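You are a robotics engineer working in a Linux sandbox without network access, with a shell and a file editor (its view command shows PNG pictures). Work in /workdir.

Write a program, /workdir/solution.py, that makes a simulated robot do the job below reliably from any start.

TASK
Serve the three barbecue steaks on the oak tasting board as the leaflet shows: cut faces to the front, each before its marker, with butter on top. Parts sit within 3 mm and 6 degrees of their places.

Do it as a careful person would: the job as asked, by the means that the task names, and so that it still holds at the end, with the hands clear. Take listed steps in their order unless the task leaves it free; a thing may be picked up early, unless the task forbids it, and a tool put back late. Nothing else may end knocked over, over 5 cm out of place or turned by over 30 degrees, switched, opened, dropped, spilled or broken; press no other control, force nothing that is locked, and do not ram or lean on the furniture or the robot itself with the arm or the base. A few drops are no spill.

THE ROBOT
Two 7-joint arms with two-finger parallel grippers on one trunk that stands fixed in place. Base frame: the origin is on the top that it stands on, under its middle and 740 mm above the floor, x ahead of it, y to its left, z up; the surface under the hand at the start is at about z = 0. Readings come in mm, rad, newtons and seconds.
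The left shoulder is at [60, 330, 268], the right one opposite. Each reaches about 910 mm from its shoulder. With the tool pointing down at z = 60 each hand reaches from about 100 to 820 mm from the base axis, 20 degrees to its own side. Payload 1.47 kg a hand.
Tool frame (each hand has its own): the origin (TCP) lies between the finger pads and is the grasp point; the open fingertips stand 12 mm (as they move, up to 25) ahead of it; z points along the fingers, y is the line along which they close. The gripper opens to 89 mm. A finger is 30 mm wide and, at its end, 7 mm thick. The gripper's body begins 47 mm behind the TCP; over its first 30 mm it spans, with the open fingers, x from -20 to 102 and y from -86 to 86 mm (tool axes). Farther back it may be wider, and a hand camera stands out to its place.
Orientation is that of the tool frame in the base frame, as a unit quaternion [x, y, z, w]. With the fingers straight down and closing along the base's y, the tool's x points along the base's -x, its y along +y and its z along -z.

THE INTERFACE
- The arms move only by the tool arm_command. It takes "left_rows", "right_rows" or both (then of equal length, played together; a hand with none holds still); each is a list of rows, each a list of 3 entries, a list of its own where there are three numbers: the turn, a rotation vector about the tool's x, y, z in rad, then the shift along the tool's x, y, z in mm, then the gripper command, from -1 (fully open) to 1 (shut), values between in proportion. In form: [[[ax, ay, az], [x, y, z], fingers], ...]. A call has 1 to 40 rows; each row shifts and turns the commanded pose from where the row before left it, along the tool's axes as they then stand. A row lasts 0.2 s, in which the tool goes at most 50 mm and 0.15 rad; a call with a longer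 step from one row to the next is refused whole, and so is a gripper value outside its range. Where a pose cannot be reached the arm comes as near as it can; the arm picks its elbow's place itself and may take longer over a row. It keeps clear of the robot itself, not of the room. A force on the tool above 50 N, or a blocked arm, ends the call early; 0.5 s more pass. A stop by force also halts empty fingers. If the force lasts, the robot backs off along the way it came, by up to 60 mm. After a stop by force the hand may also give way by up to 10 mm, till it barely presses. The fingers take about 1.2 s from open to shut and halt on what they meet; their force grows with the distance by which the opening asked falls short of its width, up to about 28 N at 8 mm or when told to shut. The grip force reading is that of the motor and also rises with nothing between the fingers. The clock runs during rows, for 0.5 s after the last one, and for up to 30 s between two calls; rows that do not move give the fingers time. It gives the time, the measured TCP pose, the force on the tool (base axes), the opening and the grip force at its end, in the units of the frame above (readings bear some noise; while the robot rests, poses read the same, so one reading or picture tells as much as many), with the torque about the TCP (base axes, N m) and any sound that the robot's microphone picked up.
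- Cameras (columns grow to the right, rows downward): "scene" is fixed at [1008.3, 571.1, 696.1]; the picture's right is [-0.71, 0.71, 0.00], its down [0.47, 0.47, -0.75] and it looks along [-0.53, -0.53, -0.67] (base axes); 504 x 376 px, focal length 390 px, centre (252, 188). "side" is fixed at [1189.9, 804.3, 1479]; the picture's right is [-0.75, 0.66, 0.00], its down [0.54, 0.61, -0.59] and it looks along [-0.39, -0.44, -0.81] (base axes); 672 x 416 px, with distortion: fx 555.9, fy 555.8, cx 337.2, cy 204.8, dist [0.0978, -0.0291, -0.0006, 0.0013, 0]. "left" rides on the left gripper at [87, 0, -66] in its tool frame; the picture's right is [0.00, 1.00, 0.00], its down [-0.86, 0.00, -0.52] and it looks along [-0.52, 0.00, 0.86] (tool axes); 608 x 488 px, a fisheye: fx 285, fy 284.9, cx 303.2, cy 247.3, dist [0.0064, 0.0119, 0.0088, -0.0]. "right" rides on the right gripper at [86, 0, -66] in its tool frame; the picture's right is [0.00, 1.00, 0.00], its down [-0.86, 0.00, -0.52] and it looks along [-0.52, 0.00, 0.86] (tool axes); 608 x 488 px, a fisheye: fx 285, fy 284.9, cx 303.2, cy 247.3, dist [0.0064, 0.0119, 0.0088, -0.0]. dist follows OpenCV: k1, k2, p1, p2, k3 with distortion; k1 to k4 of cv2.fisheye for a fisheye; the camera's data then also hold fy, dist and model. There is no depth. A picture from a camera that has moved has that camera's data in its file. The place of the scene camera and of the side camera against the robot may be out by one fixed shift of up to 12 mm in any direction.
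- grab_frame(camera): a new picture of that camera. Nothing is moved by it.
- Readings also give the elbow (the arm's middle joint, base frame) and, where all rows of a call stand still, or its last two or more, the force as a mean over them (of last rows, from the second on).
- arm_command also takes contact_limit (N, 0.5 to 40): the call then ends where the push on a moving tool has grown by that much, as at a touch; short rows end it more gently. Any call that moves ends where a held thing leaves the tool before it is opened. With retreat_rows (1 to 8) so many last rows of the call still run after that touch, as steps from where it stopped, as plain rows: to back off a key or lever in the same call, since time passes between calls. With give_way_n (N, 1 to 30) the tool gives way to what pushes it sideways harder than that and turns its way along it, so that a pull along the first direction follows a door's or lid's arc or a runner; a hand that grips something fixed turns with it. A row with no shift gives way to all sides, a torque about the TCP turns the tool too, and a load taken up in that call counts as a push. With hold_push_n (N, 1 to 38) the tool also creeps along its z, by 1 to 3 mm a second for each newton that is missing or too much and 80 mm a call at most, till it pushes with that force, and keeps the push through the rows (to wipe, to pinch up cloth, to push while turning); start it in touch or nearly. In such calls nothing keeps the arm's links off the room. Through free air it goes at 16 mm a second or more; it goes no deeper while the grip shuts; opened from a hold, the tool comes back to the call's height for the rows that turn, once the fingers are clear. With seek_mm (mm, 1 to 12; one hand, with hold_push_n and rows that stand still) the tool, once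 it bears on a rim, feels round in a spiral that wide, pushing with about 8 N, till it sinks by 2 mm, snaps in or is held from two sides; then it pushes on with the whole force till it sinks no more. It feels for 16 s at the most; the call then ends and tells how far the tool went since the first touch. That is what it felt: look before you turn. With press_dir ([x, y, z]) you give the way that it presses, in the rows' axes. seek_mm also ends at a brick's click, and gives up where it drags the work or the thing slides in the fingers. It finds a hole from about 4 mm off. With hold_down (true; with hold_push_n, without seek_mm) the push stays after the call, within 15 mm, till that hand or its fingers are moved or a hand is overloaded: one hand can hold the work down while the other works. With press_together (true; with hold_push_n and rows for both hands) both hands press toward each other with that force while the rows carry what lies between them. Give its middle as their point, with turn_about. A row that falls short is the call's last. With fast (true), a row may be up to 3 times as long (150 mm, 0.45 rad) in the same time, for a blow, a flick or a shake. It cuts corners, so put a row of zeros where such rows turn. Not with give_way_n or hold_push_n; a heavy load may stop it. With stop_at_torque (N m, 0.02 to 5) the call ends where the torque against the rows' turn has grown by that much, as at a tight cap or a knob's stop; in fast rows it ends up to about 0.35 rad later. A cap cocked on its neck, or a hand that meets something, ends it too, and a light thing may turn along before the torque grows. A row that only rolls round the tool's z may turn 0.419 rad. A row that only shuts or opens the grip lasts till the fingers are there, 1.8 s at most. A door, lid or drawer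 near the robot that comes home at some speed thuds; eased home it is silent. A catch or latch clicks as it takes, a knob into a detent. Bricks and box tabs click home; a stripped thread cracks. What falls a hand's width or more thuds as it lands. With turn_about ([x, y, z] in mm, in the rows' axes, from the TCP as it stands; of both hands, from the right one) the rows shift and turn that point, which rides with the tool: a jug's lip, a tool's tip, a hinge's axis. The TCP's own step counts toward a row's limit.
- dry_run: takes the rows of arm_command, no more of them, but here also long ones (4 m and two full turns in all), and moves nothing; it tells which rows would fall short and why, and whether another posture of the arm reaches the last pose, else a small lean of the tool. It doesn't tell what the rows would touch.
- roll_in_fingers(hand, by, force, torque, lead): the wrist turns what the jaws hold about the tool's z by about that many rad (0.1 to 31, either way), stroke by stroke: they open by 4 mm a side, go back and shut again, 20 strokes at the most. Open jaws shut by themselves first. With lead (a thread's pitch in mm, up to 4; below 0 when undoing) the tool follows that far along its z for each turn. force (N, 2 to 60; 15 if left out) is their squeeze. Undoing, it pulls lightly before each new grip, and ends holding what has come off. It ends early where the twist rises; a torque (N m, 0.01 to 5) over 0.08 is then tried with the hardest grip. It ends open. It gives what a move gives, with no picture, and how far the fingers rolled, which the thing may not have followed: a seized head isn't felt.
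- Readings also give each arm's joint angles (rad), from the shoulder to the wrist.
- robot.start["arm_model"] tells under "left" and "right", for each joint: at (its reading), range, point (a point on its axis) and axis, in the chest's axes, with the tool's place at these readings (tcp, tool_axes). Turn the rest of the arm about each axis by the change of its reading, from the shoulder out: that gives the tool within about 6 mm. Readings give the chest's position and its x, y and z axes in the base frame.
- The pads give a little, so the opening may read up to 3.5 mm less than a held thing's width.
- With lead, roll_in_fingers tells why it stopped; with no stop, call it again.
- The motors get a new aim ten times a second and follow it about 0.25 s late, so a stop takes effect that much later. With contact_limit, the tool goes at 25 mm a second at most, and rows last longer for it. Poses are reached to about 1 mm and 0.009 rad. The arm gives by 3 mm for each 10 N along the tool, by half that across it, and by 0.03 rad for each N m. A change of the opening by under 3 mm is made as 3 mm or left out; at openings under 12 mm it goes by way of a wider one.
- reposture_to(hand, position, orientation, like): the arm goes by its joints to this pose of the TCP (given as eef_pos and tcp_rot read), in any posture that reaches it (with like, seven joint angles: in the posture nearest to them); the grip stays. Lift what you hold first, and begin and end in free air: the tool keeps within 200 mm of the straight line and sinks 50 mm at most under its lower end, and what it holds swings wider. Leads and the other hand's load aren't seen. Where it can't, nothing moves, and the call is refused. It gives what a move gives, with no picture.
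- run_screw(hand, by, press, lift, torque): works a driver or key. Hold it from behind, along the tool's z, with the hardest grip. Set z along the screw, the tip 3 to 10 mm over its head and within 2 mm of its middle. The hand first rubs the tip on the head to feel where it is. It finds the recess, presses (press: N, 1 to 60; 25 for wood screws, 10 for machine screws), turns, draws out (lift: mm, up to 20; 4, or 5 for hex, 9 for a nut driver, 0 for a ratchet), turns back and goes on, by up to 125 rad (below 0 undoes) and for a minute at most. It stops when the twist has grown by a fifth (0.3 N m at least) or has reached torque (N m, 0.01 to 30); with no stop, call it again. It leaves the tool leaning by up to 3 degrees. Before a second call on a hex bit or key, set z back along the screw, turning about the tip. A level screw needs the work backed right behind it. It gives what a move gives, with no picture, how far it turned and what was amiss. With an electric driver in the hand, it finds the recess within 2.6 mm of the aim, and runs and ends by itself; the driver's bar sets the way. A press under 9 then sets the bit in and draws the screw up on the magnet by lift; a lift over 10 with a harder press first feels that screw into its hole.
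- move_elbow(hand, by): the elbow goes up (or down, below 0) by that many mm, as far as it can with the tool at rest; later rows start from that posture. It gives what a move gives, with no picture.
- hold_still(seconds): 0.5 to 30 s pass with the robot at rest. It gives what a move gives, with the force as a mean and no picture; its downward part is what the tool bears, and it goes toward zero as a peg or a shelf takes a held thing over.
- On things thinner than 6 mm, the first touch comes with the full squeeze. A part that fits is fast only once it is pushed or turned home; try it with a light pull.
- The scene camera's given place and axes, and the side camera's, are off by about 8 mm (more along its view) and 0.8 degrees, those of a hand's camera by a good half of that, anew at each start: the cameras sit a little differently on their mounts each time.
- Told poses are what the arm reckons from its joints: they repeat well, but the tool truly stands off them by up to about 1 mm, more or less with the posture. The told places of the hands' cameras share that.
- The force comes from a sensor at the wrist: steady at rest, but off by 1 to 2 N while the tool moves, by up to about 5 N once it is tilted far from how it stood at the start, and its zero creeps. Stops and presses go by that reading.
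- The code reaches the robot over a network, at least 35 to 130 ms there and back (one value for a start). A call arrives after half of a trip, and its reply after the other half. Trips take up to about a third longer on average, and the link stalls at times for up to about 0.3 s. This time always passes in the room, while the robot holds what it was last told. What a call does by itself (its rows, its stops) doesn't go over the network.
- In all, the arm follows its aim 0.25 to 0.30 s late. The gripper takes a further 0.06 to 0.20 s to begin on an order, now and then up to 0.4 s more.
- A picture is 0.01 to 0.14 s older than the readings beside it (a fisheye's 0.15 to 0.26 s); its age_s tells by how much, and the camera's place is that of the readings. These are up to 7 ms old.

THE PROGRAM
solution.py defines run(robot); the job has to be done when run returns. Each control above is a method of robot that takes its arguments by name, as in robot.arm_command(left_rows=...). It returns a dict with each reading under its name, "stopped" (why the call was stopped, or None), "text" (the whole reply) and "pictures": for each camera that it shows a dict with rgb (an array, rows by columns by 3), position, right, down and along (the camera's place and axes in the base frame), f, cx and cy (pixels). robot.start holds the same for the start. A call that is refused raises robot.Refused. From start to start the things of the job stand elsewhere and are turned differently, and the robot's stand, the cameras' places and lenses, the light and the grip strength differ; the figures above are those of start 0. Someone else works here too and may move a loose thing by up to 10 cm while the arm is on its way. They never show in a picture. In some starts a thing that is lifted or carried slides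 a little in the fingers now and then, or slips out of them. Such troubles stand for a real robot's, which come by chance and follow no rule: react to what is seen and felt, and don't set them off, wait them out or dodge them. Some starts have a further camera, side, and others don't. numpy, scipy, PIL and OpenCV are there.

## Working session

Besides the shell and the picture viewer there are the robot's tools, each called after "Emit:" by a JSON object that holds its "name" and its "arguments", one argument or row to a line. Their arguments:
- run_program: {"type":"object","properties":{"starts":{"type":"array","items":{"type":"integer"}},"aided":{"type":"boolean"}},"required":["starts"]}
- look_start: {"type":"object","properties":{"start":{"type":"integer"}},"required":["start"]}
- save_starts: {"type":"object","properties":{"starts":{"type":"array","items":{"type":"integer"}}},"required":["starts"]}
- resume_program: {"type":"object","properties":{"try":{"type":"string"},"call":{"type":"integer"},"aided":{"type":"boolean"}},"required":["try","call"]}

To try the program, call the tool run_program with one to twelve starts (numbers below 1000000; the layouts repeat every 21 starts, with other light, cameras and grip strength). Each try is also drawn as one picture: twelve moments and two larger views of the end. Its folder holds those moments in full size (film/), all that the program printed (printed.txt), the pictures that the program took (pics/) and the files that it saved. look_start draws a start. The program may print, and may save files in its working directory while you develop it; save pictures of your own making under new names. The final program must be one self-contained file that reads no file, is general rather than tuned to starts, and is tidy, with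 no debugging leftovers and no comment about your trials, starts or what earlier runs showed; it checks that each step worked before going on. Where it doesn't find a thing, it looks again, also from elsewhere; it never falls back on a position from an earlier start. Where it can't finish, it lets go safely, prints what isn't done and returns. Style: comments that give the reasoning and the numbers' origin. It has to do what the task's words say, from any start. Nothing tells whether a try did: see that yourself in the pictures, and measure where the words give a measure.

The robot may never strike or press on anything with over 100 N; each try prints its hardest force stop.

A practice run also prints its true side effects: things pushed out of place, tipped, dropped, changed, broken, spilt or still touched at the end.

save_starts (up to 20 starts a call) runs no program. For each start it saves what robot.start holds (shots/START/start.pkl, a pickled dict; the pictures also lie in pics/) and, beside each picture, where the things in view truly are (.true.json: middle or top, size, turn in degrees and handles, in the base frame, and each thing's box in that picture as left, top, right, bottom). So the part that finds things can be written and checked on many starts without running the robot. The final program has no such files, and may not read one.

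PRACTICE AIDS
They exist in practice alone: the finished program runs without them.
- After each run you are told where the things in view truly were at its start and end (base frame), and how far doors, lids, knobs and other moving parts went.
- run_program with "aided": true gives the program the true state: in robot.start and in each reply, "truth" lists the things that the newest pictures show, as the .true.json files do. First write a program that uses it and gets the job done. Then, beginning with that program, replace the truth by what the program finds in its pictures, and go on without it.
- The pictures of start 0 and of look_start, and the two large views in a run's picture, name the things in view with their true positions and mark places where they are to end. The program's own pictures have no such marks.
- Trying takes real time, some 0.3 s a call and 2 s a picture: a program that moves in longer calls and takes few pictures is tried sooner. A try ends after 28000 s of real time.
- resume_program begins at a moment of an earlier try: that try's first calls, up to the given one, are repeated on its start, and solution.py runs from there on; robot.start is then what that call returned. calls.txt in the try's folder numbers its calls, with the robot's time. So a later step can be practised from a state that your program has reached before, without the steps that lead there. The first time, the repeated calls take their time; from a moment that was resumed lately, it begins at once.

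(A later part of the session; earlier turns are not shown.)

```bash
cd /workdir && mv drop.json drop_t.json && cat src/a_base.py src/a_colours.py src/b_shapes.py
```

```text
"""Serve three steaks on the oak tasting board as its leaflet shows.

Lengths are in mm, forces in N. A pose is a 4 x 4 matrix, in the base frame unless said otherwise.
"""
import itertools
from functools import lru_cache
from math import atan2, ceil, cos, degrees, pi, radians, sin

import cv2
import numpy as np
from numpy.linalg import inv, norm
from scipy.ndimage import binary_opening, gaussian_filter, gaussian_filter1d, label, maximum_filter
from scipy.optimize import least_squares
from scipy.spatial import ConvexHull
from scipy.spatial.distance import cdist
from scipy.spatial.transform import Rotation


class Trouble(Exception):
    """A step did not work out; the text says how."""


class Stuck(Trouble):
    """A step cannot work out as things lie now."""


# ---------------------------------------------------------------- poses

X, Y, Z = np.eye(3)


def shift(x=0.0, y=0.0, z=0.0):
    pose = np.eye(4)
    pose[:3, 3] = x, y, z
    return pose


def turn(vector):
    pose = np.eye(4)
    pose[:3, :3] = cv2.Rodrigues(np.array(vector, float))[0]
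    return pose


def about(axis, angle):
    """A turn by an angle in degrees."""
    return turn(np.asarray(axis) * radians(angle))


def turn_of(pose):
    return Rotation.from_matrix(pose[:3, :3]).as_rotvec()


def moved(pose, points):
    return np.asarray(points) @ pose[:3, :3].T + pose[:3, 3]


def gap(a, b):
    """Distance and angle in degrees between two poses."""
    cosine = (np.sum(a[:3, :3] * b[:3, :3]) - 1) / 2
    return norm(a[:3, 3] - b[:3, 3]), degrees(np.arccos(np.clip(cosine, -1, 1)))


def between(a, b, share):
    step = inv(a) @ b
    return a @ shift(*step[:3, 3] * share) @ turn(turn_of(step) * share)


def swing(a, b):
    """The smallest turn, as a rotation vector, that takes direction a to direction b."""
    axis = np.cross(a, b)
    return axis * atan2(norm(axis), a @ b) / max(norm(axis), 1e-9)


def lean(pose):
    """Degrees between a pose's z axis and the vertical."""
    return degrees(np.arccos(np.clip(pose[2, 2], -1, 1)))


def wrapped(angle):
    return (angle + pi) % (2 * pi) - pi


def unit(vectors):
    return vectors / np.maximum(norm(vectors, axis=-1, keepdims=True), 1e-9)


DOWN = np.diag([-1.0, 1.0, -1.0, 1.0])  # fingers down, closing along y, camera looking along +x


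# ---------------------------------------------------------------- colours

# How each material looks to a hand camera that is balanced to show the table as (150, 150, 150): its
# spread in tone, then colours along the line from its shaded side to its lit or glossy one.
PALETTE = {
    "unknown": (0.30, (30, 25, 20), (120, 90, 70), (230, 220, 210)),
    "floor": (0.04, (85, 66, 40), (135, 112, 78), (165, 150, 125)),
    "table": (0.025, (97, 89, 78), (151, 152, 152), (185, 189, 195)),
    "hand": (0.06, (20, 18, 14), (38, 35, 30), (60, 58, 55)),
    "oak": (0.04, (113, 80, 50), (192, 149, 104), (200, 167, 135)),
    "pine": (0.03, (129, 109, 81), (198, 177, 142), (229, 211, 182)),
    "tray": (0.025, (160, 156, 148), (212, 214, 210), (250, 255, 255)),
    "paper": (0.04, (160, 156, 152), (205, 205, 205), (245, 245, 250)),
    "cloth": (0.07, (90, 30, 26), (150, 55, 55), (180, 90, 90)),
    "iron": (0.055, (12, 11, 9), (31, 31, 34), (54, 56, 63)),
    "crust": (0.075, (80, 42, 30), (101, 66, 54), (122, 104, 102)),
    "rare": (0.04, (130, 44, 41), (142, 57, 54), (142, 75, 68)),
    "medium": (0.03, (169, 101, 89), (184, 117, 105), (192, 133, 122)),
    "well": (0.025, (125, 100, 80), (140, 116, 97), (150, 128, 112)),
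    "butter": (0.04, (150, 135, 73), (228, 228, 155), (232, 243, 195)),
    "red": (0.08, (95, 26, 18), (135, 50, 40), (185, 105, 95)),
    "pink": (0.04, (105, 58, 46), (138, 80, 70), (225, 152, 162)),
    "brown": (0.04, (57, 39, 22), (90, 70, 50), (136, 114, 100)),
    "green": (0.06, (58, 70, 54), (76, 96, 82), (100, 135, 132)),
    "barbecue": (0.06, (71, 32, 23), (78, 44, 36), (170, 168, 178)),
    "white": (0.035, (139, 120, 90), (185, 175, 160), (255, 255, 255)),
    "chili": (0.04, (165, 100, 66), (208, 121, 70), (222, 134, 78)),
    "orange": (0.06, (145, 66, 30), (165, 98, 68), (210, 160, 135)),
    "cream": (0.025, (190, 172, 152), (225, 217, 198), (245, 244, 232)),
    "sauce": (0.055, (62, 35, 27), (59, 47, 44), (115, 113, 114)),
    "label": (0.07, (26, 46, 40), (41, 61, 54), (60, 88, 86)),
    "teal": (0.06, (36, 58, 52), (50, 88, 86), (75, 125, 130)),
    "walnut": (0.055, (54, 39, 30), (64, 53, 48), (90, 84, 82)),
    "bristle": (0.10, (103, 22, 13), (124, 35, 30), (160, 58, 55)),
    "handle": (0.035, (110, 86, 54), (140, 115, 78), (190, 165, 125)),
}
COLOUR = {name: index for index, name in enumerate(PALETTE)}
TONE_LOW, TONE_STEP, TONE_COUNT = map(np.array, ([-3, -0.9, -1.3], [0.125, 0.04, 0.04], [32, 64, 46]))
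SHADE = np.array([-1, 0.1, -0.17])  # what shadow does to a tone: only the room's warm light is left


def tone(rgb):
    """Brightness, redness and blueness on log scales, so that a colour cast is the same shift for all."""
    return np.log((np.asarray(rgb, np.float32) + 6) / 156) @ np.float32([[1 / 3, 1, 0], [1 / 3, -1, -1], [1 / 3, 0, 1]])


def tone_cell(tones):
    cells = np.clip((tones - TONE_LOW) / TONE_STEP + 0.5, 0, TONE_COUNT - 1).astype(int)
    return np.ravel_multi_index(np.moveaxis(cells, -1, 0), TONE_COUNT)


def likelihoods():
    """For each material and cell of tone, the log of how likely the material is to look so."""
    table = []
    for spread, *colours in PALETTE.values():
        a, b, c = tone(colours)
        line = np.vstack([np.linspace(a, b, 12), np.linspace(b, c, 12)])
        often = np.r_[np.linspace(0.5, 1.5, 12), np.linspace(1.5, 0.5, 12)] / len(line)
        counts = sum(np.bincount(tone_cell(line + depth * SHADE), share * often, TONE_COUNT.prod())
                     for depth, share in ((0, 0.62), (0.35, 0.2), (0.7, 0.12), (1.1, 0.06))).reshape(TONE_COUNT)
        width = np.array([min(0.12 + spread, 0.5), spread, spread]) / TONE_STEP
        table.append((0.85 * gaussian_filter(counts, width) + 0.15 * gaussian_filter(counts, 2 * width)).ravel())
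    # Highlights, prints and blurred borders let any material look like anything now and then.
    return np.log(np.float32(table) + 0.1 * table[0] + 1e-6, dtype=np.float32)


LIKELY = likelihoods()
TYPICAL = tone([colours[2] for colours in PALETTE.values()])


# ---------------------------------------------------------------- shapes

class Solid:
    """A convex piece of one colour. A patch is only colour on another piece and has no outline to trust."""

    def __init__(self, colour, *outlines, patch=False):
        self.colour, self.patch = COLOUR[colour], patch
        points = np.vstack(outlines)
        hull = ConvexHull(points)
        self.corners = points[hull.vertices]
        self.middle = (self.corners.min(0) + self.corners.max(0)) / 2
        self.radius = norm(self.corners - self.middle, axis=1).max()
        self.planes, plane_of = np.unique(hull.equations.round(5), axis=0, return_inverse=True)
        pairs = [(plane_of[i], plane_of[j], np.delete(hull.simplices[i], k))
                 for i, others in enumerate(hull.neighbors) for k, j in enumerate(others)
                 if plane_of[i] < plane_of[j]]
        self.sides = np.array([pair[:2] for pair in pairs])
        self.edges = points[np.array([pair[2] for pair in pairs])]
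        self.triangles = points[hull.simplices]

    def outside(self, points):
        """About how far points lie outside; negative within."""
        return (points @ self.planes[:, :3].T + self.planes[:, 3]).max(-1)

    def entry(self, eye, rays):
        """How far along each unit ray the piece begins; infinite for a miss."""
        slope = rays @ self.planes[:, :3].T
        crossing = -(self.planes[:, :3] @ eye + self.planes[:, 3]) / np.where(slope == 0, 1e-12, slope)
        near = np.where(slope < 0, crossing, -np.inf).max(1)
        far = np.where(slope >= 0, crossing, np.inf).min(1)
        return np.where((near < far) & (near > 0), near, np.inf)

    def outline(self, eye):
        """The edges between the faces that the eye sees and those that it does not."""
        seen = self.planes[:, :3] @ eye + self.planes[:, 3] > 0
        return self.edges[seen[self.sides[:, 0]] != seen[self.sides[:, 1]]]

    def creases(self, eye, up):
        """The sharp edges that the eye sees between a top and a wall, and for each the way down the wall."""
        normals = self.planes[self.sides, :3]
        seen = np.sum(normals * unit(eye - self.edges[:, :1]), axis=2).min(1) > 0.15
        rise = (normals[:, 0] - normals[:, 1]) @ up
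        sharp = seen & (np.sum(normals[:, 0] * normals[:, 1], axis=1) < 0.3) & (abs(rise) > 0.6)
        return self.edges[sharp], ((normals[:, 1] - normals[:, 0]) * np.sign(rise)[:, None])[sharp]

    def skin(self, spacing):
        """Points spread evenly over the surface."""
        a, b, c = self.triangles.transpose(1, 0, 2)
        area = np.cumsum(norm(np.cross(b - a, c - a), axis=1) / 2)
        count = ceil(area[-1] / spacing ** 2)
        pick = np.searchsorted(area, (np.arange(count) + 0.5) / count * area[-1])
        u, v = (np.arange(count) * np.array([[0.7549], [0.5698]]) + 0.5) % 1  # a low-discrepancy sequence
        u, v = np.where(u + v > 1, [1 - u, 1 - v], [u, v])
        return a[pick] + u[:, None] * (b - a)[pick] + v[:, None] * (c - a)[pick]


def circle(diameter, z, x=0, y=0):
    angles = np.arange(32) * pi / 16
    return np.c_[x + diameter / 2 * np.cos(angles), y + diameter / 2 * np.sin(angles), np.full(32, z)]


def oblong(width, length, z, radius=0, x=0, y=0):
    """A rectangle with rounded corners, anticlockwise."""
    arc = np.linspace(0, pi / 2, 5 if radius else 1)
    return np.array([[x + sx * (width / 2 - radius) + radius * cos(a + k * pi / 2),
                      y + sy * (length / 2 - radius) + radius * sin(a + k * pi / 2), z]
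                     for k, (sx, sy) in enumerate([(1, 1), (-1, 1), (-1, -1), (1, -1)]) for a in arc])


def block(colour, xs, ys, zs, **options):
    return Solid(colour, list(itertools.product(xs, ys, zs)), **options)


def turned(colour, *rings, **options):
    """A round piece from (z, diameter) pairs."""
    return Solid(colour, *[circle(diameter, z) for z, diameter in rings], **options)


def plate(colour, thickness, *levels):
    """A flat upright piece from (z, width) pairs."""
    return Solid(colour, *[oblong(width, thickness, z) for z, width in levels])


# Every shape has its origin in the middle of its foot, z up and its front toward -y. The sizes were
# measured by fitting these models to close pictures from the hand cameras.

def dish():
    return [Solid("iron", oblong(52.4, 86.2, 0, 4.5), oblong(56.1, 89.9, 1.2, 5.8), oblong(57.7, 91.5, 3.9, 5.8),
                  oblong(57.7, 91.5, 17.4, 5.8), oblong(56.6, 90.4, 17.9, 5.3))]


def steak(core):
    def section(y, width, top, slant=0):
        side = width / 2
        half = [(side - 6, 0), (side - 1.8, 1.8), (side, 6), (side, top - 6), (side - 1.8, top - 1.8), (side - 6, top)]
        return np.array([[sign * x, y + slant * z, z] for x, z in half for sign in (1, -1)])

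    face = section(-36.2, 43.6, 28.2, 0.73)
    inner = face.mean(0) + (face - face.mean(0)) * 0.72
    return [Solid("crust", face, section(15, 43.6, 28.2), section(28.8, 37.4, 27.4), section(34.4, 27, 25.7),
                  section(36.2, 19, 22.8)),
            Solid(core, inner, inner - 0.2 * Y, patch=True)]


def butter():
    return [turned("butter", (0, 23.7), (12, 23.7))]


def marker(colour):
    return [plate(colour, 3.9, (36.5, 23.6), (39.6, 42.5), (42.6, 45.6), (60.8, 45.6), (63, 43.6), (64, 39.2)),
            plate(colour, 3.9, (0, 19.8), (3, 23.6), (37, 23.6))]


def dip(cup, filling):
    return [turned(cup, (9.5, 36), (12.5, 43.8), (32, 43.8)), turned(cup, (0, 32.5), (1.8, 36), (9.5, 36)),
            turned(filling, (32, 36), (32.2, 36), patch=True)]


def bottle():
    return [Solid("sauce", oblong(47, 23, 0, 6), oblong(53, 29, 1.4, 8), oblong(55.4, 31.3, 4.7, 9),
                  oblong(55.4, 31.3, 87.8, 9), circle(21, 110)),
            turned("sauce", (110, 21), (117.4, 21)), turned("teal", (117.4, 25.1), (135.2, 25.1)),
            block("label", (-21, 21), (-15.8, 15.8), (22, 82), patch=True),
            block("orange", (-21, 21), (-15.9, 15.9), (40, 62), patch=True)]


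def mill():
    return [turned("walnut", (0, 37), (2.5, 41.8), (16.5, 41.8), (49, 32.9)),
            turned("walnut", (49, 32.9), (74, 39.8), (77, 26)),
            turned("walnut", (77, 26), (84, 38.4), (98.4, 38.4), (105.6, 23)), turned("walnut", (105.6, 7), (113.3, 7))]


def brush():
    return [turned("bristle", (97, 14.7), (114, 22), (125.5, 22.3), (129, 16.8)), turned("white", (83, 14.7), (97, 14.7)),
            turned("handle", (0, 8.5), (1.8, 11.8), (83, 11.8))]


def gripper(opening):
    """The hand in its tool frame: pads first, then links and body, last what its own camera never sees."""
    tip, inner = fingertip(opening), opening / 2
    pads, links = [], []
    for side in (1, -1):
        pads += [block("hand", (-15.5, 15.5), (side * inner, side * (inner + 7.5)), (tip - 9, tip)),
                 block("hand", (-15.5, 15.5), (side * inner, side * (inner + 14)), (tip - 46, tip - 8))]
        corners = [(inner, tip - 40), (inner + 18, tip - 38), (inner + 44, tip - 66), (inner + 44, tip - 80),
                   (40, -100), (0, -60), (inner, tip - 52)]
        links.append(Solid("hand", [(x, side * y, z) for x in (-17, 17) for y, z in corners]))
    body = Solid("hand", oblong(42, 104, -48), oblong(76, 104, -85), oblong(76, 90, -140))
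    stalk = Solid("hand", oblong(30, 24, -85, x=85), oblong(30, 24, -145, x=25))
    return pads + links + [body, stalk, block("hand", (73, 113), (-20, 20), (-96, -56)),
                           block("hand", (-54, 0), (-25, 25), (-115, -72)), turned("hand", (-300, 100), (-140, 100))]


def fingertip(opening):
    """How far the fingertips stand ahead of the tool's origin."""
    return np.sqrt(55 ** 2 - (opening / 2 - 9) ** 2) - 30


BOARD_TOP = 22
COLUMNS = (-122, -42, 38)
# Rims of the board's pockets, as they lie in its top; the front of the board is toward -y.
RIMS = [rim for x in COLUMNS for rim in (oblong(59.6, 93.6, BOARD_TOP, 0, x, 12), oblong(25.3, 5.3, BOARD_TOP, 0, x, 86),
                                         circle(37.7, BOARD_TOP, x, -74))]
RIMS += [oblong(57.7, 33.6, BOARD_TOP, 0, 124, 72), circle(43.6, BOARD_TOP, 124, 0), circle(13.6, BOARD_TOP, 124, -68)]


class Shape:
    """Convex pieces in one frame, with points on their common surface."""

    def __init__(self, solids, rims=()):
        self.solids, self.rims = solids, rims
        self.bulk = [solid for solid in solids if not solid.patch]
        self.corners = np.vstack([solid.corners for solid in self.bulk])
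        self.low, self.high = self.corners.min(0), self.corners.max(0)
        self.middle = (self.low + self.high) / 2
        self.radius = norm(self.corners - self.middle, axis=1).max()
        self.spacing = max(2.5, self.radius / 7)
        self.skin, self.normals, self.colours = self.sample(self.spacing)

    def sample(self, spacing):
        """Points on the surface with their normals and colours."""
        points = [solid.skin(spacing) for solid in self.bulk]
        normals = np.vstack([solid.planes[(p @ solid.planes[:, :3].T + solid.planes[:, 3]).argmax(1), :3]
                             for solid, p in zip(self.bulk, points)])
        colours = np.repeat([solid.colour for solid in self.bulk], [len(p) for p in points])
        points = np.vstack(points)
        for solid in self.solids:
            if solid.patch:
                colours[solid.outside(points) < 0.3] = solid.colour
        bare = self.outside(points + 0.2 * normals) > 0
        return points[bare], normals[bare], colours[bare]

    def outside(self, points):
        return np.min([solid.outside(points) for solid in self.bulk], axis=0)


class Thing:
    """A rigid thing and where it is believed to be."""

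    def __init__(self, name, shape, pose=None):
        self.name, self.shape, self.pose = name, shape, pose
        self.checked = False  # seen from close by since it was last touched
        self.fallen = False  # it was missed since it was last put down, so it may lie in any way
        self.fumbles = 0  # tries to take it since it was last moved

    @property
    def centre(self):
        return moved(self.pose, self.shape.middle)

    def outside(self, points):
        return self.shape.outside(moved(inv(self.pose), points))


@lru_cache(maxsize=None)
def hand_shape(opening, seen=False):
    return Shape(gripper(opening)[:7 if seen else None])


def slab(colour, outline, low, high):
    """A thing that is known only by its outline from above."""
    levels = [np.c_[outline[:, :2], np.full(len(outline), z)] for z in (low, high)]
    return Thing(colour, Shape([Solid(colour, *levels)]), np.eye(4))


def board():
    return [block("oak", (-165, 165), (-105, 105), (0, BOARD_TOP))]


def pine_tray():
    return [block("pine", (-119.4, 119.4), (-149.5, 149.5), (0, 8.8)), block("pine", (-110, 110), (103.3, 126.7), (8.8, 25))]


def white_tray():
    return [block("tray", (-119.4, 119.4), (-149.5, 149.5), (0, 8.8)), block("tray", (64, 96), (89, 121), (8.8, 35))]


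def leaflet():
    return [Solid("paper", oblong(420, 2, 0), oblong(420, 2, 283, y=147))]


# Points along the leaflet's top edge and the upper halves of its sides.
LEAFLET_EDGES = np.vstack([np.linspace((-210, 147, 283), (210, 147, 283), 43)]
                          + [np.linspace((x, 73, 141), (x, 147, 283), 16) for x in (-210, 210)])
```

```bash
cd /workdir && cat src/c_vision.py
```

```text
# ---------------------------------------------------------------- pictures

COARSE = 3  # pictures are searched at a third of their resolution


class View:
    """A picture from a hand's fisheye camera, with the tool's pose at that moment."""

    def __init__(self, picture, arm):
        self.rgb = np.asarray(picture["rgb"], np.uint8)
        self.size = np.array(self.rgb.shape[1::-1])
        self.focal = np.array([picture["f"], picture.get("fy", picture["f"])])
        self.centre = np.array([picture["cx"], picture["cy"]])
        self.dist = picture["dist"]
        self.arm, self.tool, self.loaded = arm, arm.pose, bool(arm.load)
        self.hand = Thing("hand", hand_shape(round(arm.opening), seen=True), arm.pose)
        self.coarse = cv2.blur(self.rgb, (COARSE, COARSE))[1::COARSE, 1::COARSE]

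    @property
    def eye(self):
        return self.tool @ self.arm.mount

    def bend(self, angle):
        square, (k1, k2, k3, k4) = angle * angle, self.dist
        return 1 + square * (k1 + square * (k2 + square * (k3 + square * k4)))

    def pixels(self, local):
        off_axis = np.hypot(local[..., 0], local[..., 1]) + 1e-9
        angle = np.arctan2(off_axis, local[..., 2])
        return local[..., :2] * (angle * self.bend(angle) / off_axis)[..., None] * self.focal + self.centre

    def project(self, points):
        return self.pixels(moved(inv(self.eye), points))

    def inside(self, pixels):
        """Which pixels lie within the lens's circle and above the gripper's body, which fills the lowest rows."""
        return ((pixels > 5) & (pixels < self.size - [6, 68])).all(-1) & (norm(pixels - self.centre, axis=-1) < 1.05 * self.focal[0])

    def cell(self, pixels):
        """The index of the coarse cell for each pixel."""
        column, row = np.moveaxis((np.clip(pixels, 0, self.size - 3) + 0.5).astype(int) // COARSE, -1, 0)
        return row * self.coarse.shape[1] + column

    def balance(self, things):
        """Finds the picture's colour cast as the commonest misfit of the large surfaces."""
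        points = np.mgrid[150:710:12, -700:700:12, 0:1].reshape(3, -1).T
        points = points[self.inside(self.project(points))]
        _, _, colours = first_hits(self.eye[:3, 3], points, [self.hand] + things)
        large = np.isin(colours, [COLOUR[name] for name in ("table", "oak", "pine", "tray")])
        misfit = tone(self.coarse.reshape(-1, 3)[self.cell(self.project(points[large]))]) - TYPICAL[colours[large]]
        scaled = misfit / [0.3, 0.04, 0.04]
        near = np.exp(-0.5 * cdist(scaled[::8], scaled, "sqeuclidean"))
        # The table is grey and everything else here is warmer, so bluer misfits get the benefit of doubt.
        best = (near.sum(1) * np.exp(3 * (misfit[::8, 2] - misfit[::8, 1]))).argmax()
        self.cast = near[best] @ misfit / near[best].sum()
        self.codes = self.encode(self.coarse).ravel()

    def encode(self, rgb):
        """Cells of balanced tone. Red is the first channel to overflow, which must not turn white into cyan."""
        tones = tone(rgb) - self.cast
        full = rgb[..., 0] > 248
        tones[full] = np.clip(tones[full], [-9, 0, -9], [9, 9, 0])
        return tone_cell(tones)

    def expect(self, things):
        """Sets, for each coarse cell, how far off the known things are and how well they explain it."""
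        pixels = np.stack(np.meshgrid(*[np.arange(1, n, COARSE) for n in self.size]), -1).reshape(-1, 2)
        bent = norm((pixels - self.centre) / self.focal, axis=1) + 1e-9
        angle = bent / self.bend(bent / self.bend(bent))
        local = np.c_[(pixels - self.centre) / self.focal * (np.sin(angle) / bent)[:, None], np.cos(angle)]
        self.depth, _, colours = first_hits(self.eye[:3, 3], moved(self.eye, local), [self.hand] + things)
        # The leaflet shows pictures of the very things that are looked for, and the cloth has their red.
        self.depth[~self.inside(pixels) | np.isin(colours, [COLOUR["paper"], COLOUR["cloth"]])] = 0
        self.background = np.logaddexp(LIKELY[colours, self.codes], LIKELY[COLOUR["unknown"], self.codes] - 1)


def first_hits(eye, points, things):
    """For the ray through each point: how far it goes, and the thing (by index) and colour that it meets."""
    rays = unit(points - eye)
    nearest, who, colour = np.full(len(rays), np.inf), np.full(len(rays), -1), np.full(len(rays), COLOUR["floor"])

    def passing(centre, radius, among):
        along = rays[among] @ (centre - eye)
        return among[(norm(centre - eye) ** 2 - along ** 2 < radius ** 2) & (along > -radius)]

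    for index, thing in enumerate(things):
        near = passing(thing.centre, thing.shape.radius, np.arange(len(rays)))
        for solid in thing.shape.solids if len(near) else ():
            close = passing(moved(thing.pose, solid.middle), solid.radius, near)
            if len(close):
                distance = solid.entry((eye - thing.pose[:3, 3]) @ thing.pose[:3, :3], rays[close] @ thing.pose[:3, :3])
                first = distance < nearest[close]
                nearest[close[first]], who[close[first]], colour[close[first]] = distance[first], index, solid.colour
    return nearest, who, colour


def paint(shape, poses, views):
    """For each pose: how much better than the background the shape explains its pixels, and their number."""
    merit, area = np.zeros((2, len(poses)))
    for view in views:
        local = inv(view.eye) @ poses
        turns = local[:, :3, :3].transpose(0, 2, 1)
        points = shape.skin @ turns + local[:, None, :3, 3]
        facing = -np.sum(points * (shape.normals @ turns), axis=2)
        pose, point = np.nonzero(facing > 0)
        distance, cells = norm(points[pose, point], axis=1), view.cell(view.pixels(points[pose, point]))
        size = facing[pose, point] / distance ** 3 * (distance < view.depth[cells] + 8) * (shape.spacing * view.focal[0]) ** 2
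        odds = np.clip(LIKELY[shape.colours[point], view.codes[cells]] - view.background[cells], -3, 3)
        merit += np.bincount(pose, size * odds, len(poses))
        area += np.bincount(pose, size, len(poses))
    return merit, area


class Edges:
    """Points about 3 pixels apart on the edges that a thing should show in a view."""

    def __init__(self, thing, view, others):
        self.view, eye, shape = view, view.eye[:3, 3], thing.shape
        local_eye = moved(inv(thing.pose), eye)
        if shape.rims:
            # Of a board, only the edges of its top face: those at its foot are blurred by shadows.
            loops = [oblong(*np.ptp(shape.corners, axis=0)[:2], BOARD_TOP)] + [rim[::-1] for rim in shape.rims]
            lines = np.vstack([np.stack([loop, np.roll(loop, -1, 0)], 1) for loop in loops])
            pieces = [(lines, np.cross(lines[:, 1] - lines[:, 0], Z), True)]
        else:
            pieces = [(*solid.creases(local_eye, thing.pose[2, :3]), True) for solid in shape.bulk]
            for solid in shape.bulk:
                lines = solid.outline(local_eye)
                pieces.append((lines, lines[:, 0] - solid.middle, False))
        lines, outward = (np.vstack([piece[k] for piece in pieces]) for k in (0, 1))
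        crease = np.repeat([piece[2] for piece in pieces], [len(piece[0]) for piece in pieces])
        across = np.cross(lines[:, 1] - lines[:, 0], lines[:, 0] - local_eye)
        lengths = norm(across, axis=1) / norm(lines.mean(1) - local_eye, axis=1) ** 2 * view.focal[0]
        ends = np.cumsum(np.r_[0, lengths])
        stations = np.arange(1.5, ends[-1], max(3, ends[-1] / 500))
        line = np.searchsorted(ends, stations) - 1
        share = ((stations - ends[line]) / lengths[line])[:, None]
        points = moved(thing.pose, lines[line, 0] * (1 - share) + lines[line, 1] * share)
        normals = unit(across * np.sign((across * outward).sum(1))[:, None])[line] @ thing.pose[:3, :3].T
        pixels = view.project(points)
        steps = view.project(points + normals) - pixels
        scale = norm(steps, axis=1)  # pixels for each mm
        scene = [thing, view.hand] + [other for other in others if other is not thing]
        margin = normals * (1.5 / scale)[:, None]
        depth, who, colour = first_hits(eye, np.vstack([points - margin, points + margin]), scene)
        (owner, behind), (inner, outer) = np.split(who, 2), np.split(colour, 2)
        foremost = np.minimum(*np.split(depth, 2)) > norm(points - eye, axis=1) - 6 - 8 / scale
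        keep = view.inside(pixels) & (owner == 0) & (behind != 1) & foremost & ((inner != outer) | crease[line])
        self.points, self.normals, self.pixels, self.scale = points[keep], normals[keep], pixels[keep], scale[keep]
        self.directions, self.inner, self.outer = unit(steps[keep]), inner[keep], outer[keep]
        self.hidden = np.sum(view.inside(pixels) & (owner > 1))
        self.shaded = view.loaded and not shape.rims

    def search(self, reach):
        """Looks across each edge for the picture's own; sets where it is (mm outward) and how clear."""
        offsets = np.arange(-reach - 4, reach + 4.1, 0.5)
        along = self.directions[:, None, ::-1] * [1, -1]
        line = self.pixels[:, None] + offsets[:, None] * self.directions[:, None]
        profile = np.mean([cv2.remap(self.view.rgb, np.float32(line + side * along), None, cv2.INTER_CUBIC)
                           for side in (-1, 0, 1)], axis=0)
        slope = gaussian_filter1d(profile, 1.2, axis=1, order=1) * 2
        # A wall is darker than the top beside it, unless that is in the hand's shadow; any other edge has the
        # thing's colour on its inner side.
        crease = (self.inner == self.outer)[:, None]
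        strength = np.where(crease & (not self.shaded), -slope.sum(2) / 1.73, norm(slope, axis=2))
        codes = self.view.encode(profile)
        own = np.tanh((LIKELY[self.inner[:, None], codes] - LIKELY[self.outer[:, None], codes]) / 3)
        own = gaussian_filter1d(own, 1.5, axis=1)
        fitting = np.where(crease, 1, np.clip(0.4 + np.roll(own, 5, 1) - np.roll(own, -5, 1), 0.05, 1))
        peak = (strength >= np.roll(strength, 1, 1)) & (strength > np.roll(strength, -1, 1)) & (abs(offsets) <= reach)
        merit = peak * np.sqrt(np.maximum(strength, 0)) * fitting * np.exp(-0.5 * (offsets / reach) ** 2)
        best, rows = merit[:, 1:-1].argmax(1) + 1, np.arange(len(merit))
        a, b, c = (strength[rows, best + k] for k in (-1, 0, 1))
        self.found = (offsets[best] + 0.25 * np.clip((a - c) / np.minimum(a - 2 * b + c, -1e-6), -2, 2)) / self.scale
        self.weight = np.clip((b * peak[rows, best] - 3) / 10, 0, 1) * fitting[rows, best]


def fit(thing, views, others, slack, reaches=(6, 4, 2.5, 2), frame=None):
    """Moves a thing till its edges lie on those in the views; gives the share of them that do.

    slack is how far its pose may be out, along (mm) and about (degrees) the axes of frame.
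    """
    frame = shift(*thing.centre) if frame is None else frame
    start, change = thing.pose, np.zeros(6)
    stiffness = np.diag(1 / np.r_[slack[:3], np.radians(slack[3:])] ** 2)
    share = 0
    for reach in reaches:
        edges = [Edges(thing, view, others) for view in views]
        hidden, edges = sum(e.hidden for e in edges), [e for e in edges if len(e.points)]
        if not edges:
            return 0
        for e in edges:
            e.search(reach)
        points, normals, scale, found, weight = (np.concatenate([getattr(e, name) for e in edges])
                                                 for name in ("points", "normals", "scale", "found", "weight"))
        normals = normals @ frame[:3, :3]
        arms = moved(inv(frame), points) - change[:3]
        slopes = np.c_[normals, np.cross(arms, normals)] * scale[:, None]
        step = np.zeros(6)
        for width in (reach, reach / 2, reach / 4, reach / 4):
            miss = found * scale - slopes @ step
            trust = weight / (1 + (miss / width) ** 2)
            step = np.linalg.solve(slopes.T * trust @ slopes + stiffness,
                                   slopes.T * trust @ (found * scale) - stiffness @ change)
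        change = np.r_[change[:3] + step[:3], turn_of(turn(step[3:]) @ turn(change[3:]))]
        thing.pose = frame @ shift(*change[:3]) @ turn(change[3:]) @ inv(frame) @ start
        share = np.sum(weight * np.exp(-miss ** 2)) / (len(miss) + hidden / 3 + 10)  # a glimpse proves little
    return share


def calibrate(arm, views, board, others):
    """Finds how a hand's camera sits from views of the board at several turns of the wrist."""
    seen = []
    for view in views:
        # Till now the camera's own error shifts the board by 10 mm and more, and it may be taken the wrong way round.
        for angle, x, y in itertools.product((0, 180), (0, -15, 15), (0, -15, 15)):
            guess = Thing(board.name, board.shape, shift(x, y) @ board.pose @ about(Z, angle))
            if fit(guess, [view], others, (8, 8, 6, 1, 1, 1), (12, 9, 6, 4, 3, 2, 2)) > 0.65:
                seen.append((view.tool, inv(view.eye) @ guess.pose))
                board.pose = board.pose @ about(Z, angle)
                break
    if len(seen) < 3:
        return False

    def misses(x):
        mount, pose = MOUNT @ shift(*x[:3]) @ turn(x[3:6]), board.pose @ shift(*x[6:9]) @ turn(x[9:])
        errors = [inv(pose) @ tool @ mount @ relative for tool, relative in seen]
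        # The joints place the tool within 0.4 mm; the board lies flat on the top, which is at z = 0.
        return np.concatenate([np.r_[e[:3, 3] / [0.4, 0.4, 0.4], turn_of(e) / 0.004] for e in errors]
                              + [[pose[2, 3] / 0.5], pose[2, :2] / 0.004, x[:3] / 10, x[3:6] / 0.02])

    result = least_squares(misses, np.zeros(12), x_scale="jac")
    x = result.x
    arm.mount = MOUNT @ shift(*x[:3]) @ turn(x[3:6])
    board.pose = board.pose @ shift(*x[6:9]) @ turn(x[9:])
    return abs(result.fun).max() < 6
```

```bash
cd /workdir && cat src/d_arm.py
```

```text
# ---------------------------------------------------------------- the arms

OPEN = 89.0
# The camera on its stalk as the robot's description gives it; the survey finds how it really sits.
MOUNT = shift(86.6, 0, -66) @ about(Y, -31.2) @ about(Z, 90)
# The upper arm is about 47 mm thick round these points (along it, toward the other arm): it bulges at the shoulder.
UPPER_ARM = np.array([(along, share * min(72, 115 - 0.39 * along)) for along in range(0, 291, 14) for share in (0, 0.5, 1)])


class Arm:
    """One arm with its gripper and camera."""

    def __init__(self, robot, side):
        self.robot, self.side = robot, side
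        self.sign = 1 if side == "left" else -1
        self.model = {key: np.array(value, float) for key, value in robot.start["arm_model"][side].items()}
        self.chest = shift(*robot.start["chest position"])
        self.chest[:3, :3] = np.transpose(robot.start["chest axes"])
        self.shoulder = moved(self.chest, self.model["point"][0])
        self.home = shift(430, 470 * self.sign, 310) @ turn(Z * (self.bearing([430, 470 * self.sign]) + pi)) @ DOWN
        self.mount = MOUNT
        self.asked = OPEN
        self.load, self.held = None, None  # the part in the fingers and its pose in the tool's frame
        self.fence = np.array([[0, 0, 1e4]])  # points near the shoulder that the upper arm has to keep off
        self.wall = 1e4  # how far out a wall stands on this side
        self.shunned = []  # poses of the tool at which something went wrong
        self.solved = {}
        self.note(robot.start)
        self.aim, self.readings = self.pose, 1

    def note(self, reply):
        self.pose = shift(*reply[self.side + "_eef_pos"])
        self.pose[:3, :3] = Rotation.from_quat(reply[self.side + "_tcp_rot"]).as_matrix()
        self.joints = np.array(reply[self.side + "_joint angles"])
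        self.force = np.array(reply[self.side + "_wrist_force"])  # dev
        self.opening = reply[self.side + "_opening"]
        self.squeeze = reply[self.side + "_finger_force"]  # dev
        self.stopped = reply["stopped"]
        if self.load:
            self.load.pose = self.pose @ self.held

    def track(self, reply):
        """Rows add to the commanded pose, which is not told; it is estimated as a running mean of the readings,
        because the joints stick a few tenths of a mm off it at random."""
        self.note(reply)
        self.readings = 1 if self.stopped or gap(self.aim, self.pose)[0] > 3 else min(self.readings + 1, 5)
        self.aim = between(self.aim, self.pose, 1 / self.readings)

    def bearing(self, place):
        return atan2(place[1] - self.shoulder[1], place[0] - self.shoulder[0])

    def chain(self, joints):
        """The tool's pose, and a point and direction of each joint's axis."""
        frame, points, axes = self.chest, [], []
        for angle, point, axis in zip(joints - self.model["at"], self.model["point"], self.model["axis"]):
            points.append(moved(frame, point))
            axes.append(frame[:3, :3] @ axis)
            link = turn(axis * angle)
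            link[:3, 3] = point - link[:3, :3] @ point
            frame = frame @ link
        tool = shift(*self.model["tcp"])
        tool[:3, :3] = self.model["tool_axes"].T
        return frame @ tool, np.array(points), np.array(axes)

    def posture(self, pose):
        """Joint angles for a pose, or None where it is out of reach."""
        key = tuple(np.round(np.r_[pose[:3, 3] / 6, pose[:3, 2] * 50]))
        if key not in self.solved:
            self.solved[key] = self.reach_for(pose[:3, 3], pose[:3, 2])
        if self.solved[key] is None:
            return None
        joints, tool = self.solved[key]
        roll = atan2(pose[:3, 0] @ tool[:3, 1], pose[:3, 0] @ tool[:3, 0])
        way = np.sign(self.model["axis"][6] @ self.model["tool_axes"][2])
        return np.r_[joints[:6], wrapped(roll * way)]

    def reach_for(self, place, direction):
        """Damped least squares on the joints that set the tool's place and direction. The elbow is kept high, and
        turned a little inward as the arm stretches, which lifts the upper arm's bulge off the leaflet's corner."""
        free = [0, 1, 3, 4, 5]
        joints = np.array([-self.sign * self.bearing(place), 0, 0, 2, 0, 1.2, 0])
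        for _ in range(30):
            joints[2] = -0.5 * max(joints[1], 0)
            tool, points, axes = self.chain(joints)
            miss = np.r_[place - tool[:3, 3], 200 * (direction - tool[:3, 2])]
            if norm(miss) < 1:
                low, high = self.model["range"].T
                # The arm is straight with its wrist 649 mm from the shoulder; the wrist flips where joint 6 is zero.
                easy = norm(points[4] - self.shoulder) < 638 and joints[5] > 0.25
                return (joints, tool) if easy and np.all((joints > low + 0.15) & (joints < high - 0.15)) else None
            slope = np.c_[np.cross(axes, tool[:3, 3] - points), 200 * np.cross(axes, tool[:3, 2])]
            slope[1] -= 0.5 * slope[2] * (joints[1] > 0)
            step = np.linalg.solve(slope[free] @ slope[free].T + 100 * np.eye(5), slope[free] @ miss)
            joints[free] += step * min(1, 0.5 / norm(step))
        return None

    def elbow_room(self, joints):
        """How far the upper arm stays from the fence."""
        _, points, axes = self.chain(joints)
        inward = -axes[1] * np.sign(axes[1, 1]) * self.sign
        return cdist(points[0] + UPPER_ARM @ [unit(points[2] - points[0]), inward], self.fence).min() - 47

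    def reaches(self, pose, back=0.9):
        """Whether a pose is in easy reach. The last joint ends at 3.05 rad, the other arm needs its room, and the
        upper arm may lean only so many rad toward the wall behind the robot."""
        joints = self.posture(pose) if self.sign * pose[1, 3] > -290 and self.overhang(pose[None])[0] < 0 else None
        return (joints is not None and abs(joints[6]) < 2.75 and joints[1] > -back
                and (joints[1] < 0.3 or self.elbow_room(joints) > 3))

    def shuns(self, pose):
        """How often something went wrong at about this pose."""
        return sum(norm((pose - failed)[:2, 3]) < 40 and gap(pose, failed)[1] < 25 for failed in self.shunned)

    def overhang(self, poses):
        """For each pose, how far hand and wrist stand out past a line 25 mm short of the wall."""
        return (self.sign * (hand_shape(60).corners @ poses[:, 1, :3].T + poses[:, 1, 3])).max(0) - self.wall + 25

    def drift(self, joints, poses):
        """The joint angles at the end of a way, as the robot finds them: by the least change at each step."""
        for pose in poses:
            for _ in range(2):
                tool, points, axes = self.chain(joints)
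                slope = np.c_[np.cross(axes, tool[:3, 3] - points), 1000 * axes]
                miss = np.r_[pose[:3, 3] - tool[:3, 3], 1000 * turn_of(pose @ inv(tool))]
                joints = joints + slope @ np.linalg.solve(slope.T @ slope + 100 * np.eye(6), miss)
        return joints

    def line(self, start, end):
        """Poses about 10 mm apart from here to a pose, turning the way round that the last joint allows."""
        tilts = [swing(-Z, pose[:3, 2]) for pose in (start, end)]
        level = [turn(-tilt) @ pose @ DOWN for tilt, pose in zip(tilts, (start, end))]
        yaws = [atan2(pose[1, 0], pose[0, 0]) for pose in level]
        expected = self.sign * (self.posture(end)[6] - self.joints[6]) + self.bearing(end[:3, 3]) - self.bearing(start[:3, 3])
        spin = expected + wrapped(yaws[1] - yaws[0] - expected)
        way, tip = end[:3, 3] - start[:3, 3], tilts[1] - tilts[0]
        count = 2 + int(max(norm(way) / 10, np.hypot(spin, norm(tip)) / 0.08))
        return np.array([shift(*start[:3, 3] + s * way) @ turn(tilts[0] + s * tip) @ turn(Z * (yaws[0] + s * spin)) @ DOWN
                         for s in np.linspace(0, 1, count)])

    @staticmethod
    def paced(way, pace):
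        """The poses of the rows along a way, at so many mm and at most 8 degrees a row."""
        steps = np.array([gap(a, b) for a, b in zip(way, way[1:])])
        effort = np.cumsum(np.r_[0, (steps / [pace, 8]).max(1) + 1e-6])
        if effort[-1] < 0.005:
            return []
        # Fast moves speed up and slow down over two rows, so that nothing is jerked in the fingers.
        top = 3 if pace > 5 else 1
        count = ceil(effort[-1]) + top - 1
        speeds = np.minimum(np.minimum(np.arange(count) + 1, count - np.arange(count)), top)
        stations = np.interp(np.cumsum(speeds) / speeds.sum() * effort[-1], effort, np.arange(len(way))) - 1e-9
        return [between(way[int(s)], way[int(s) + 1], s % 1) for s in stations]

    def row(self, step):
        return [turn_of(step).tolist(), step[:3, 3].tolist(), float(1 - 2 * self.asked / OPEN)]

    def play(self, poses, **options):
        """Runs one row for each pose; False if the robot stopped on the way."""
        for first in range(0, len(poses), 40):
            part = poses[first:first + 40]
            rows = [self.row(inv(a) @ b) for a, b in zip([self.aim] + part, part)]
            reply = self.robot.arm_command(**{self.side + "_rows": rows}, **options)
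            self.aim = part[-1]
            self.track(reply)
            if self.stopped:
                return False
        return True

    def fly(self, poses):
        """Plays rows that lead through free air."""
        if not self.play(poses):
            self.shunned.append(poses[-1])
            raise Trouble(f"the {self.side} arm {self.stopped}")

    def glide(self, goal, pace):
        """A short straight move."""
        self.fly(self.paced([self.aim, goal], pace))

    def rise(self, height):
        """Lifts the tool, at first very gently."""
        self.fly([shift(z=z) @ self.aim for z in (1, 3, 7, *range(13, ceil(height), 10)) if z < height] + [shift(z=height) @ self.aim])

    def feel(self, depth, force, step):
        """Goes down in rows of so many mm and stops at a touch; True if there was none."""
        count = max(1, ceil(abs(depth) / step))
        return self.play([shift(z=-depth * k / count) @ self.aim for k in range(1, count + 1)], contact_limit=force)

    def bear_down(self, poses, force, **options):
        """Runs rows while the robot keeps up a downward push."""
        self.play(poses, hold_push_n=force, press_dir=(-self.pose[2, :3]).tolist(), **options)
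        self.aim, self.readings = self.pose, 1

    def trim(self, goal, point, within):
        """Nudges the tool till the readings put a point that rides on it over where it is at the goal."""
        for _ in range(4):
            miss = (moved(goal, point) - moved(self.pose, point)) * [1, 1, 0]
            if norm(miss) < within:
                break
            self.glide(shift(*0.75 * miss) @ self.aim, 5)

    def grip(self, width):
        self.asked = width
        self.play([self.aim] * 3)

    def picture(self):
        # A fisheye picture is up to 0.26 s old, so the arm has to have rested that long.
        self.note(self.robot.hold_still(seconds=0.5))
        return View(self.robot.grab_frame(camera=self.side)["pictures"][self.side], self)

    def reposture(self, pose, joints):
        self.note(self.robot.reposture_to(hand=self.side, position=pose[:3, 3].tolist(), like=joints.tolist(),
                                          orientation=Rotation.from_matrix(pose[:3, :3]).as_quat().tolist()))
        self.aim, self.readings = self.pose if self.stopped else pose, 1
        if self.stopped:
            raise Trouble(f"the {self.side} arm {self.stopped}")

    def travel(self, up, across, down):
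        """Plays three stretches of rows. The elbow wanders on the way, so it is set halfway across, if need be, to
        arrive in the planned posture; in small steps, because the tool sags while the joints turn."""
        half = len(across) // 2
        before, after = up + across[:half], across[half:] + down
        if after:
            planned, arrival = self.posture(after[-1]), self.drift(self.joints, before + after)
            tight = self.elbow_room(arrival) < 35 or abs(arrival[6]) > 2.7 or arrival[1] < -0.5 or arrival[5] < 0.3
            if abs(planned - arrival)[2] > (0.15 if tight else 0.55):
                middle = (before or [self.aim])[-1]
                self.fly(before)
                before, wanted = [], self.drift(planned, after[-2::-1] + [middle])
                for joints in np.linspace(self.joints, wanted, ceil(abs(wanted - self.joints)[2] / 0.3) + 1)[1:]:
                    self.reposture(middle, joints)
        self.fly(before + after)
```

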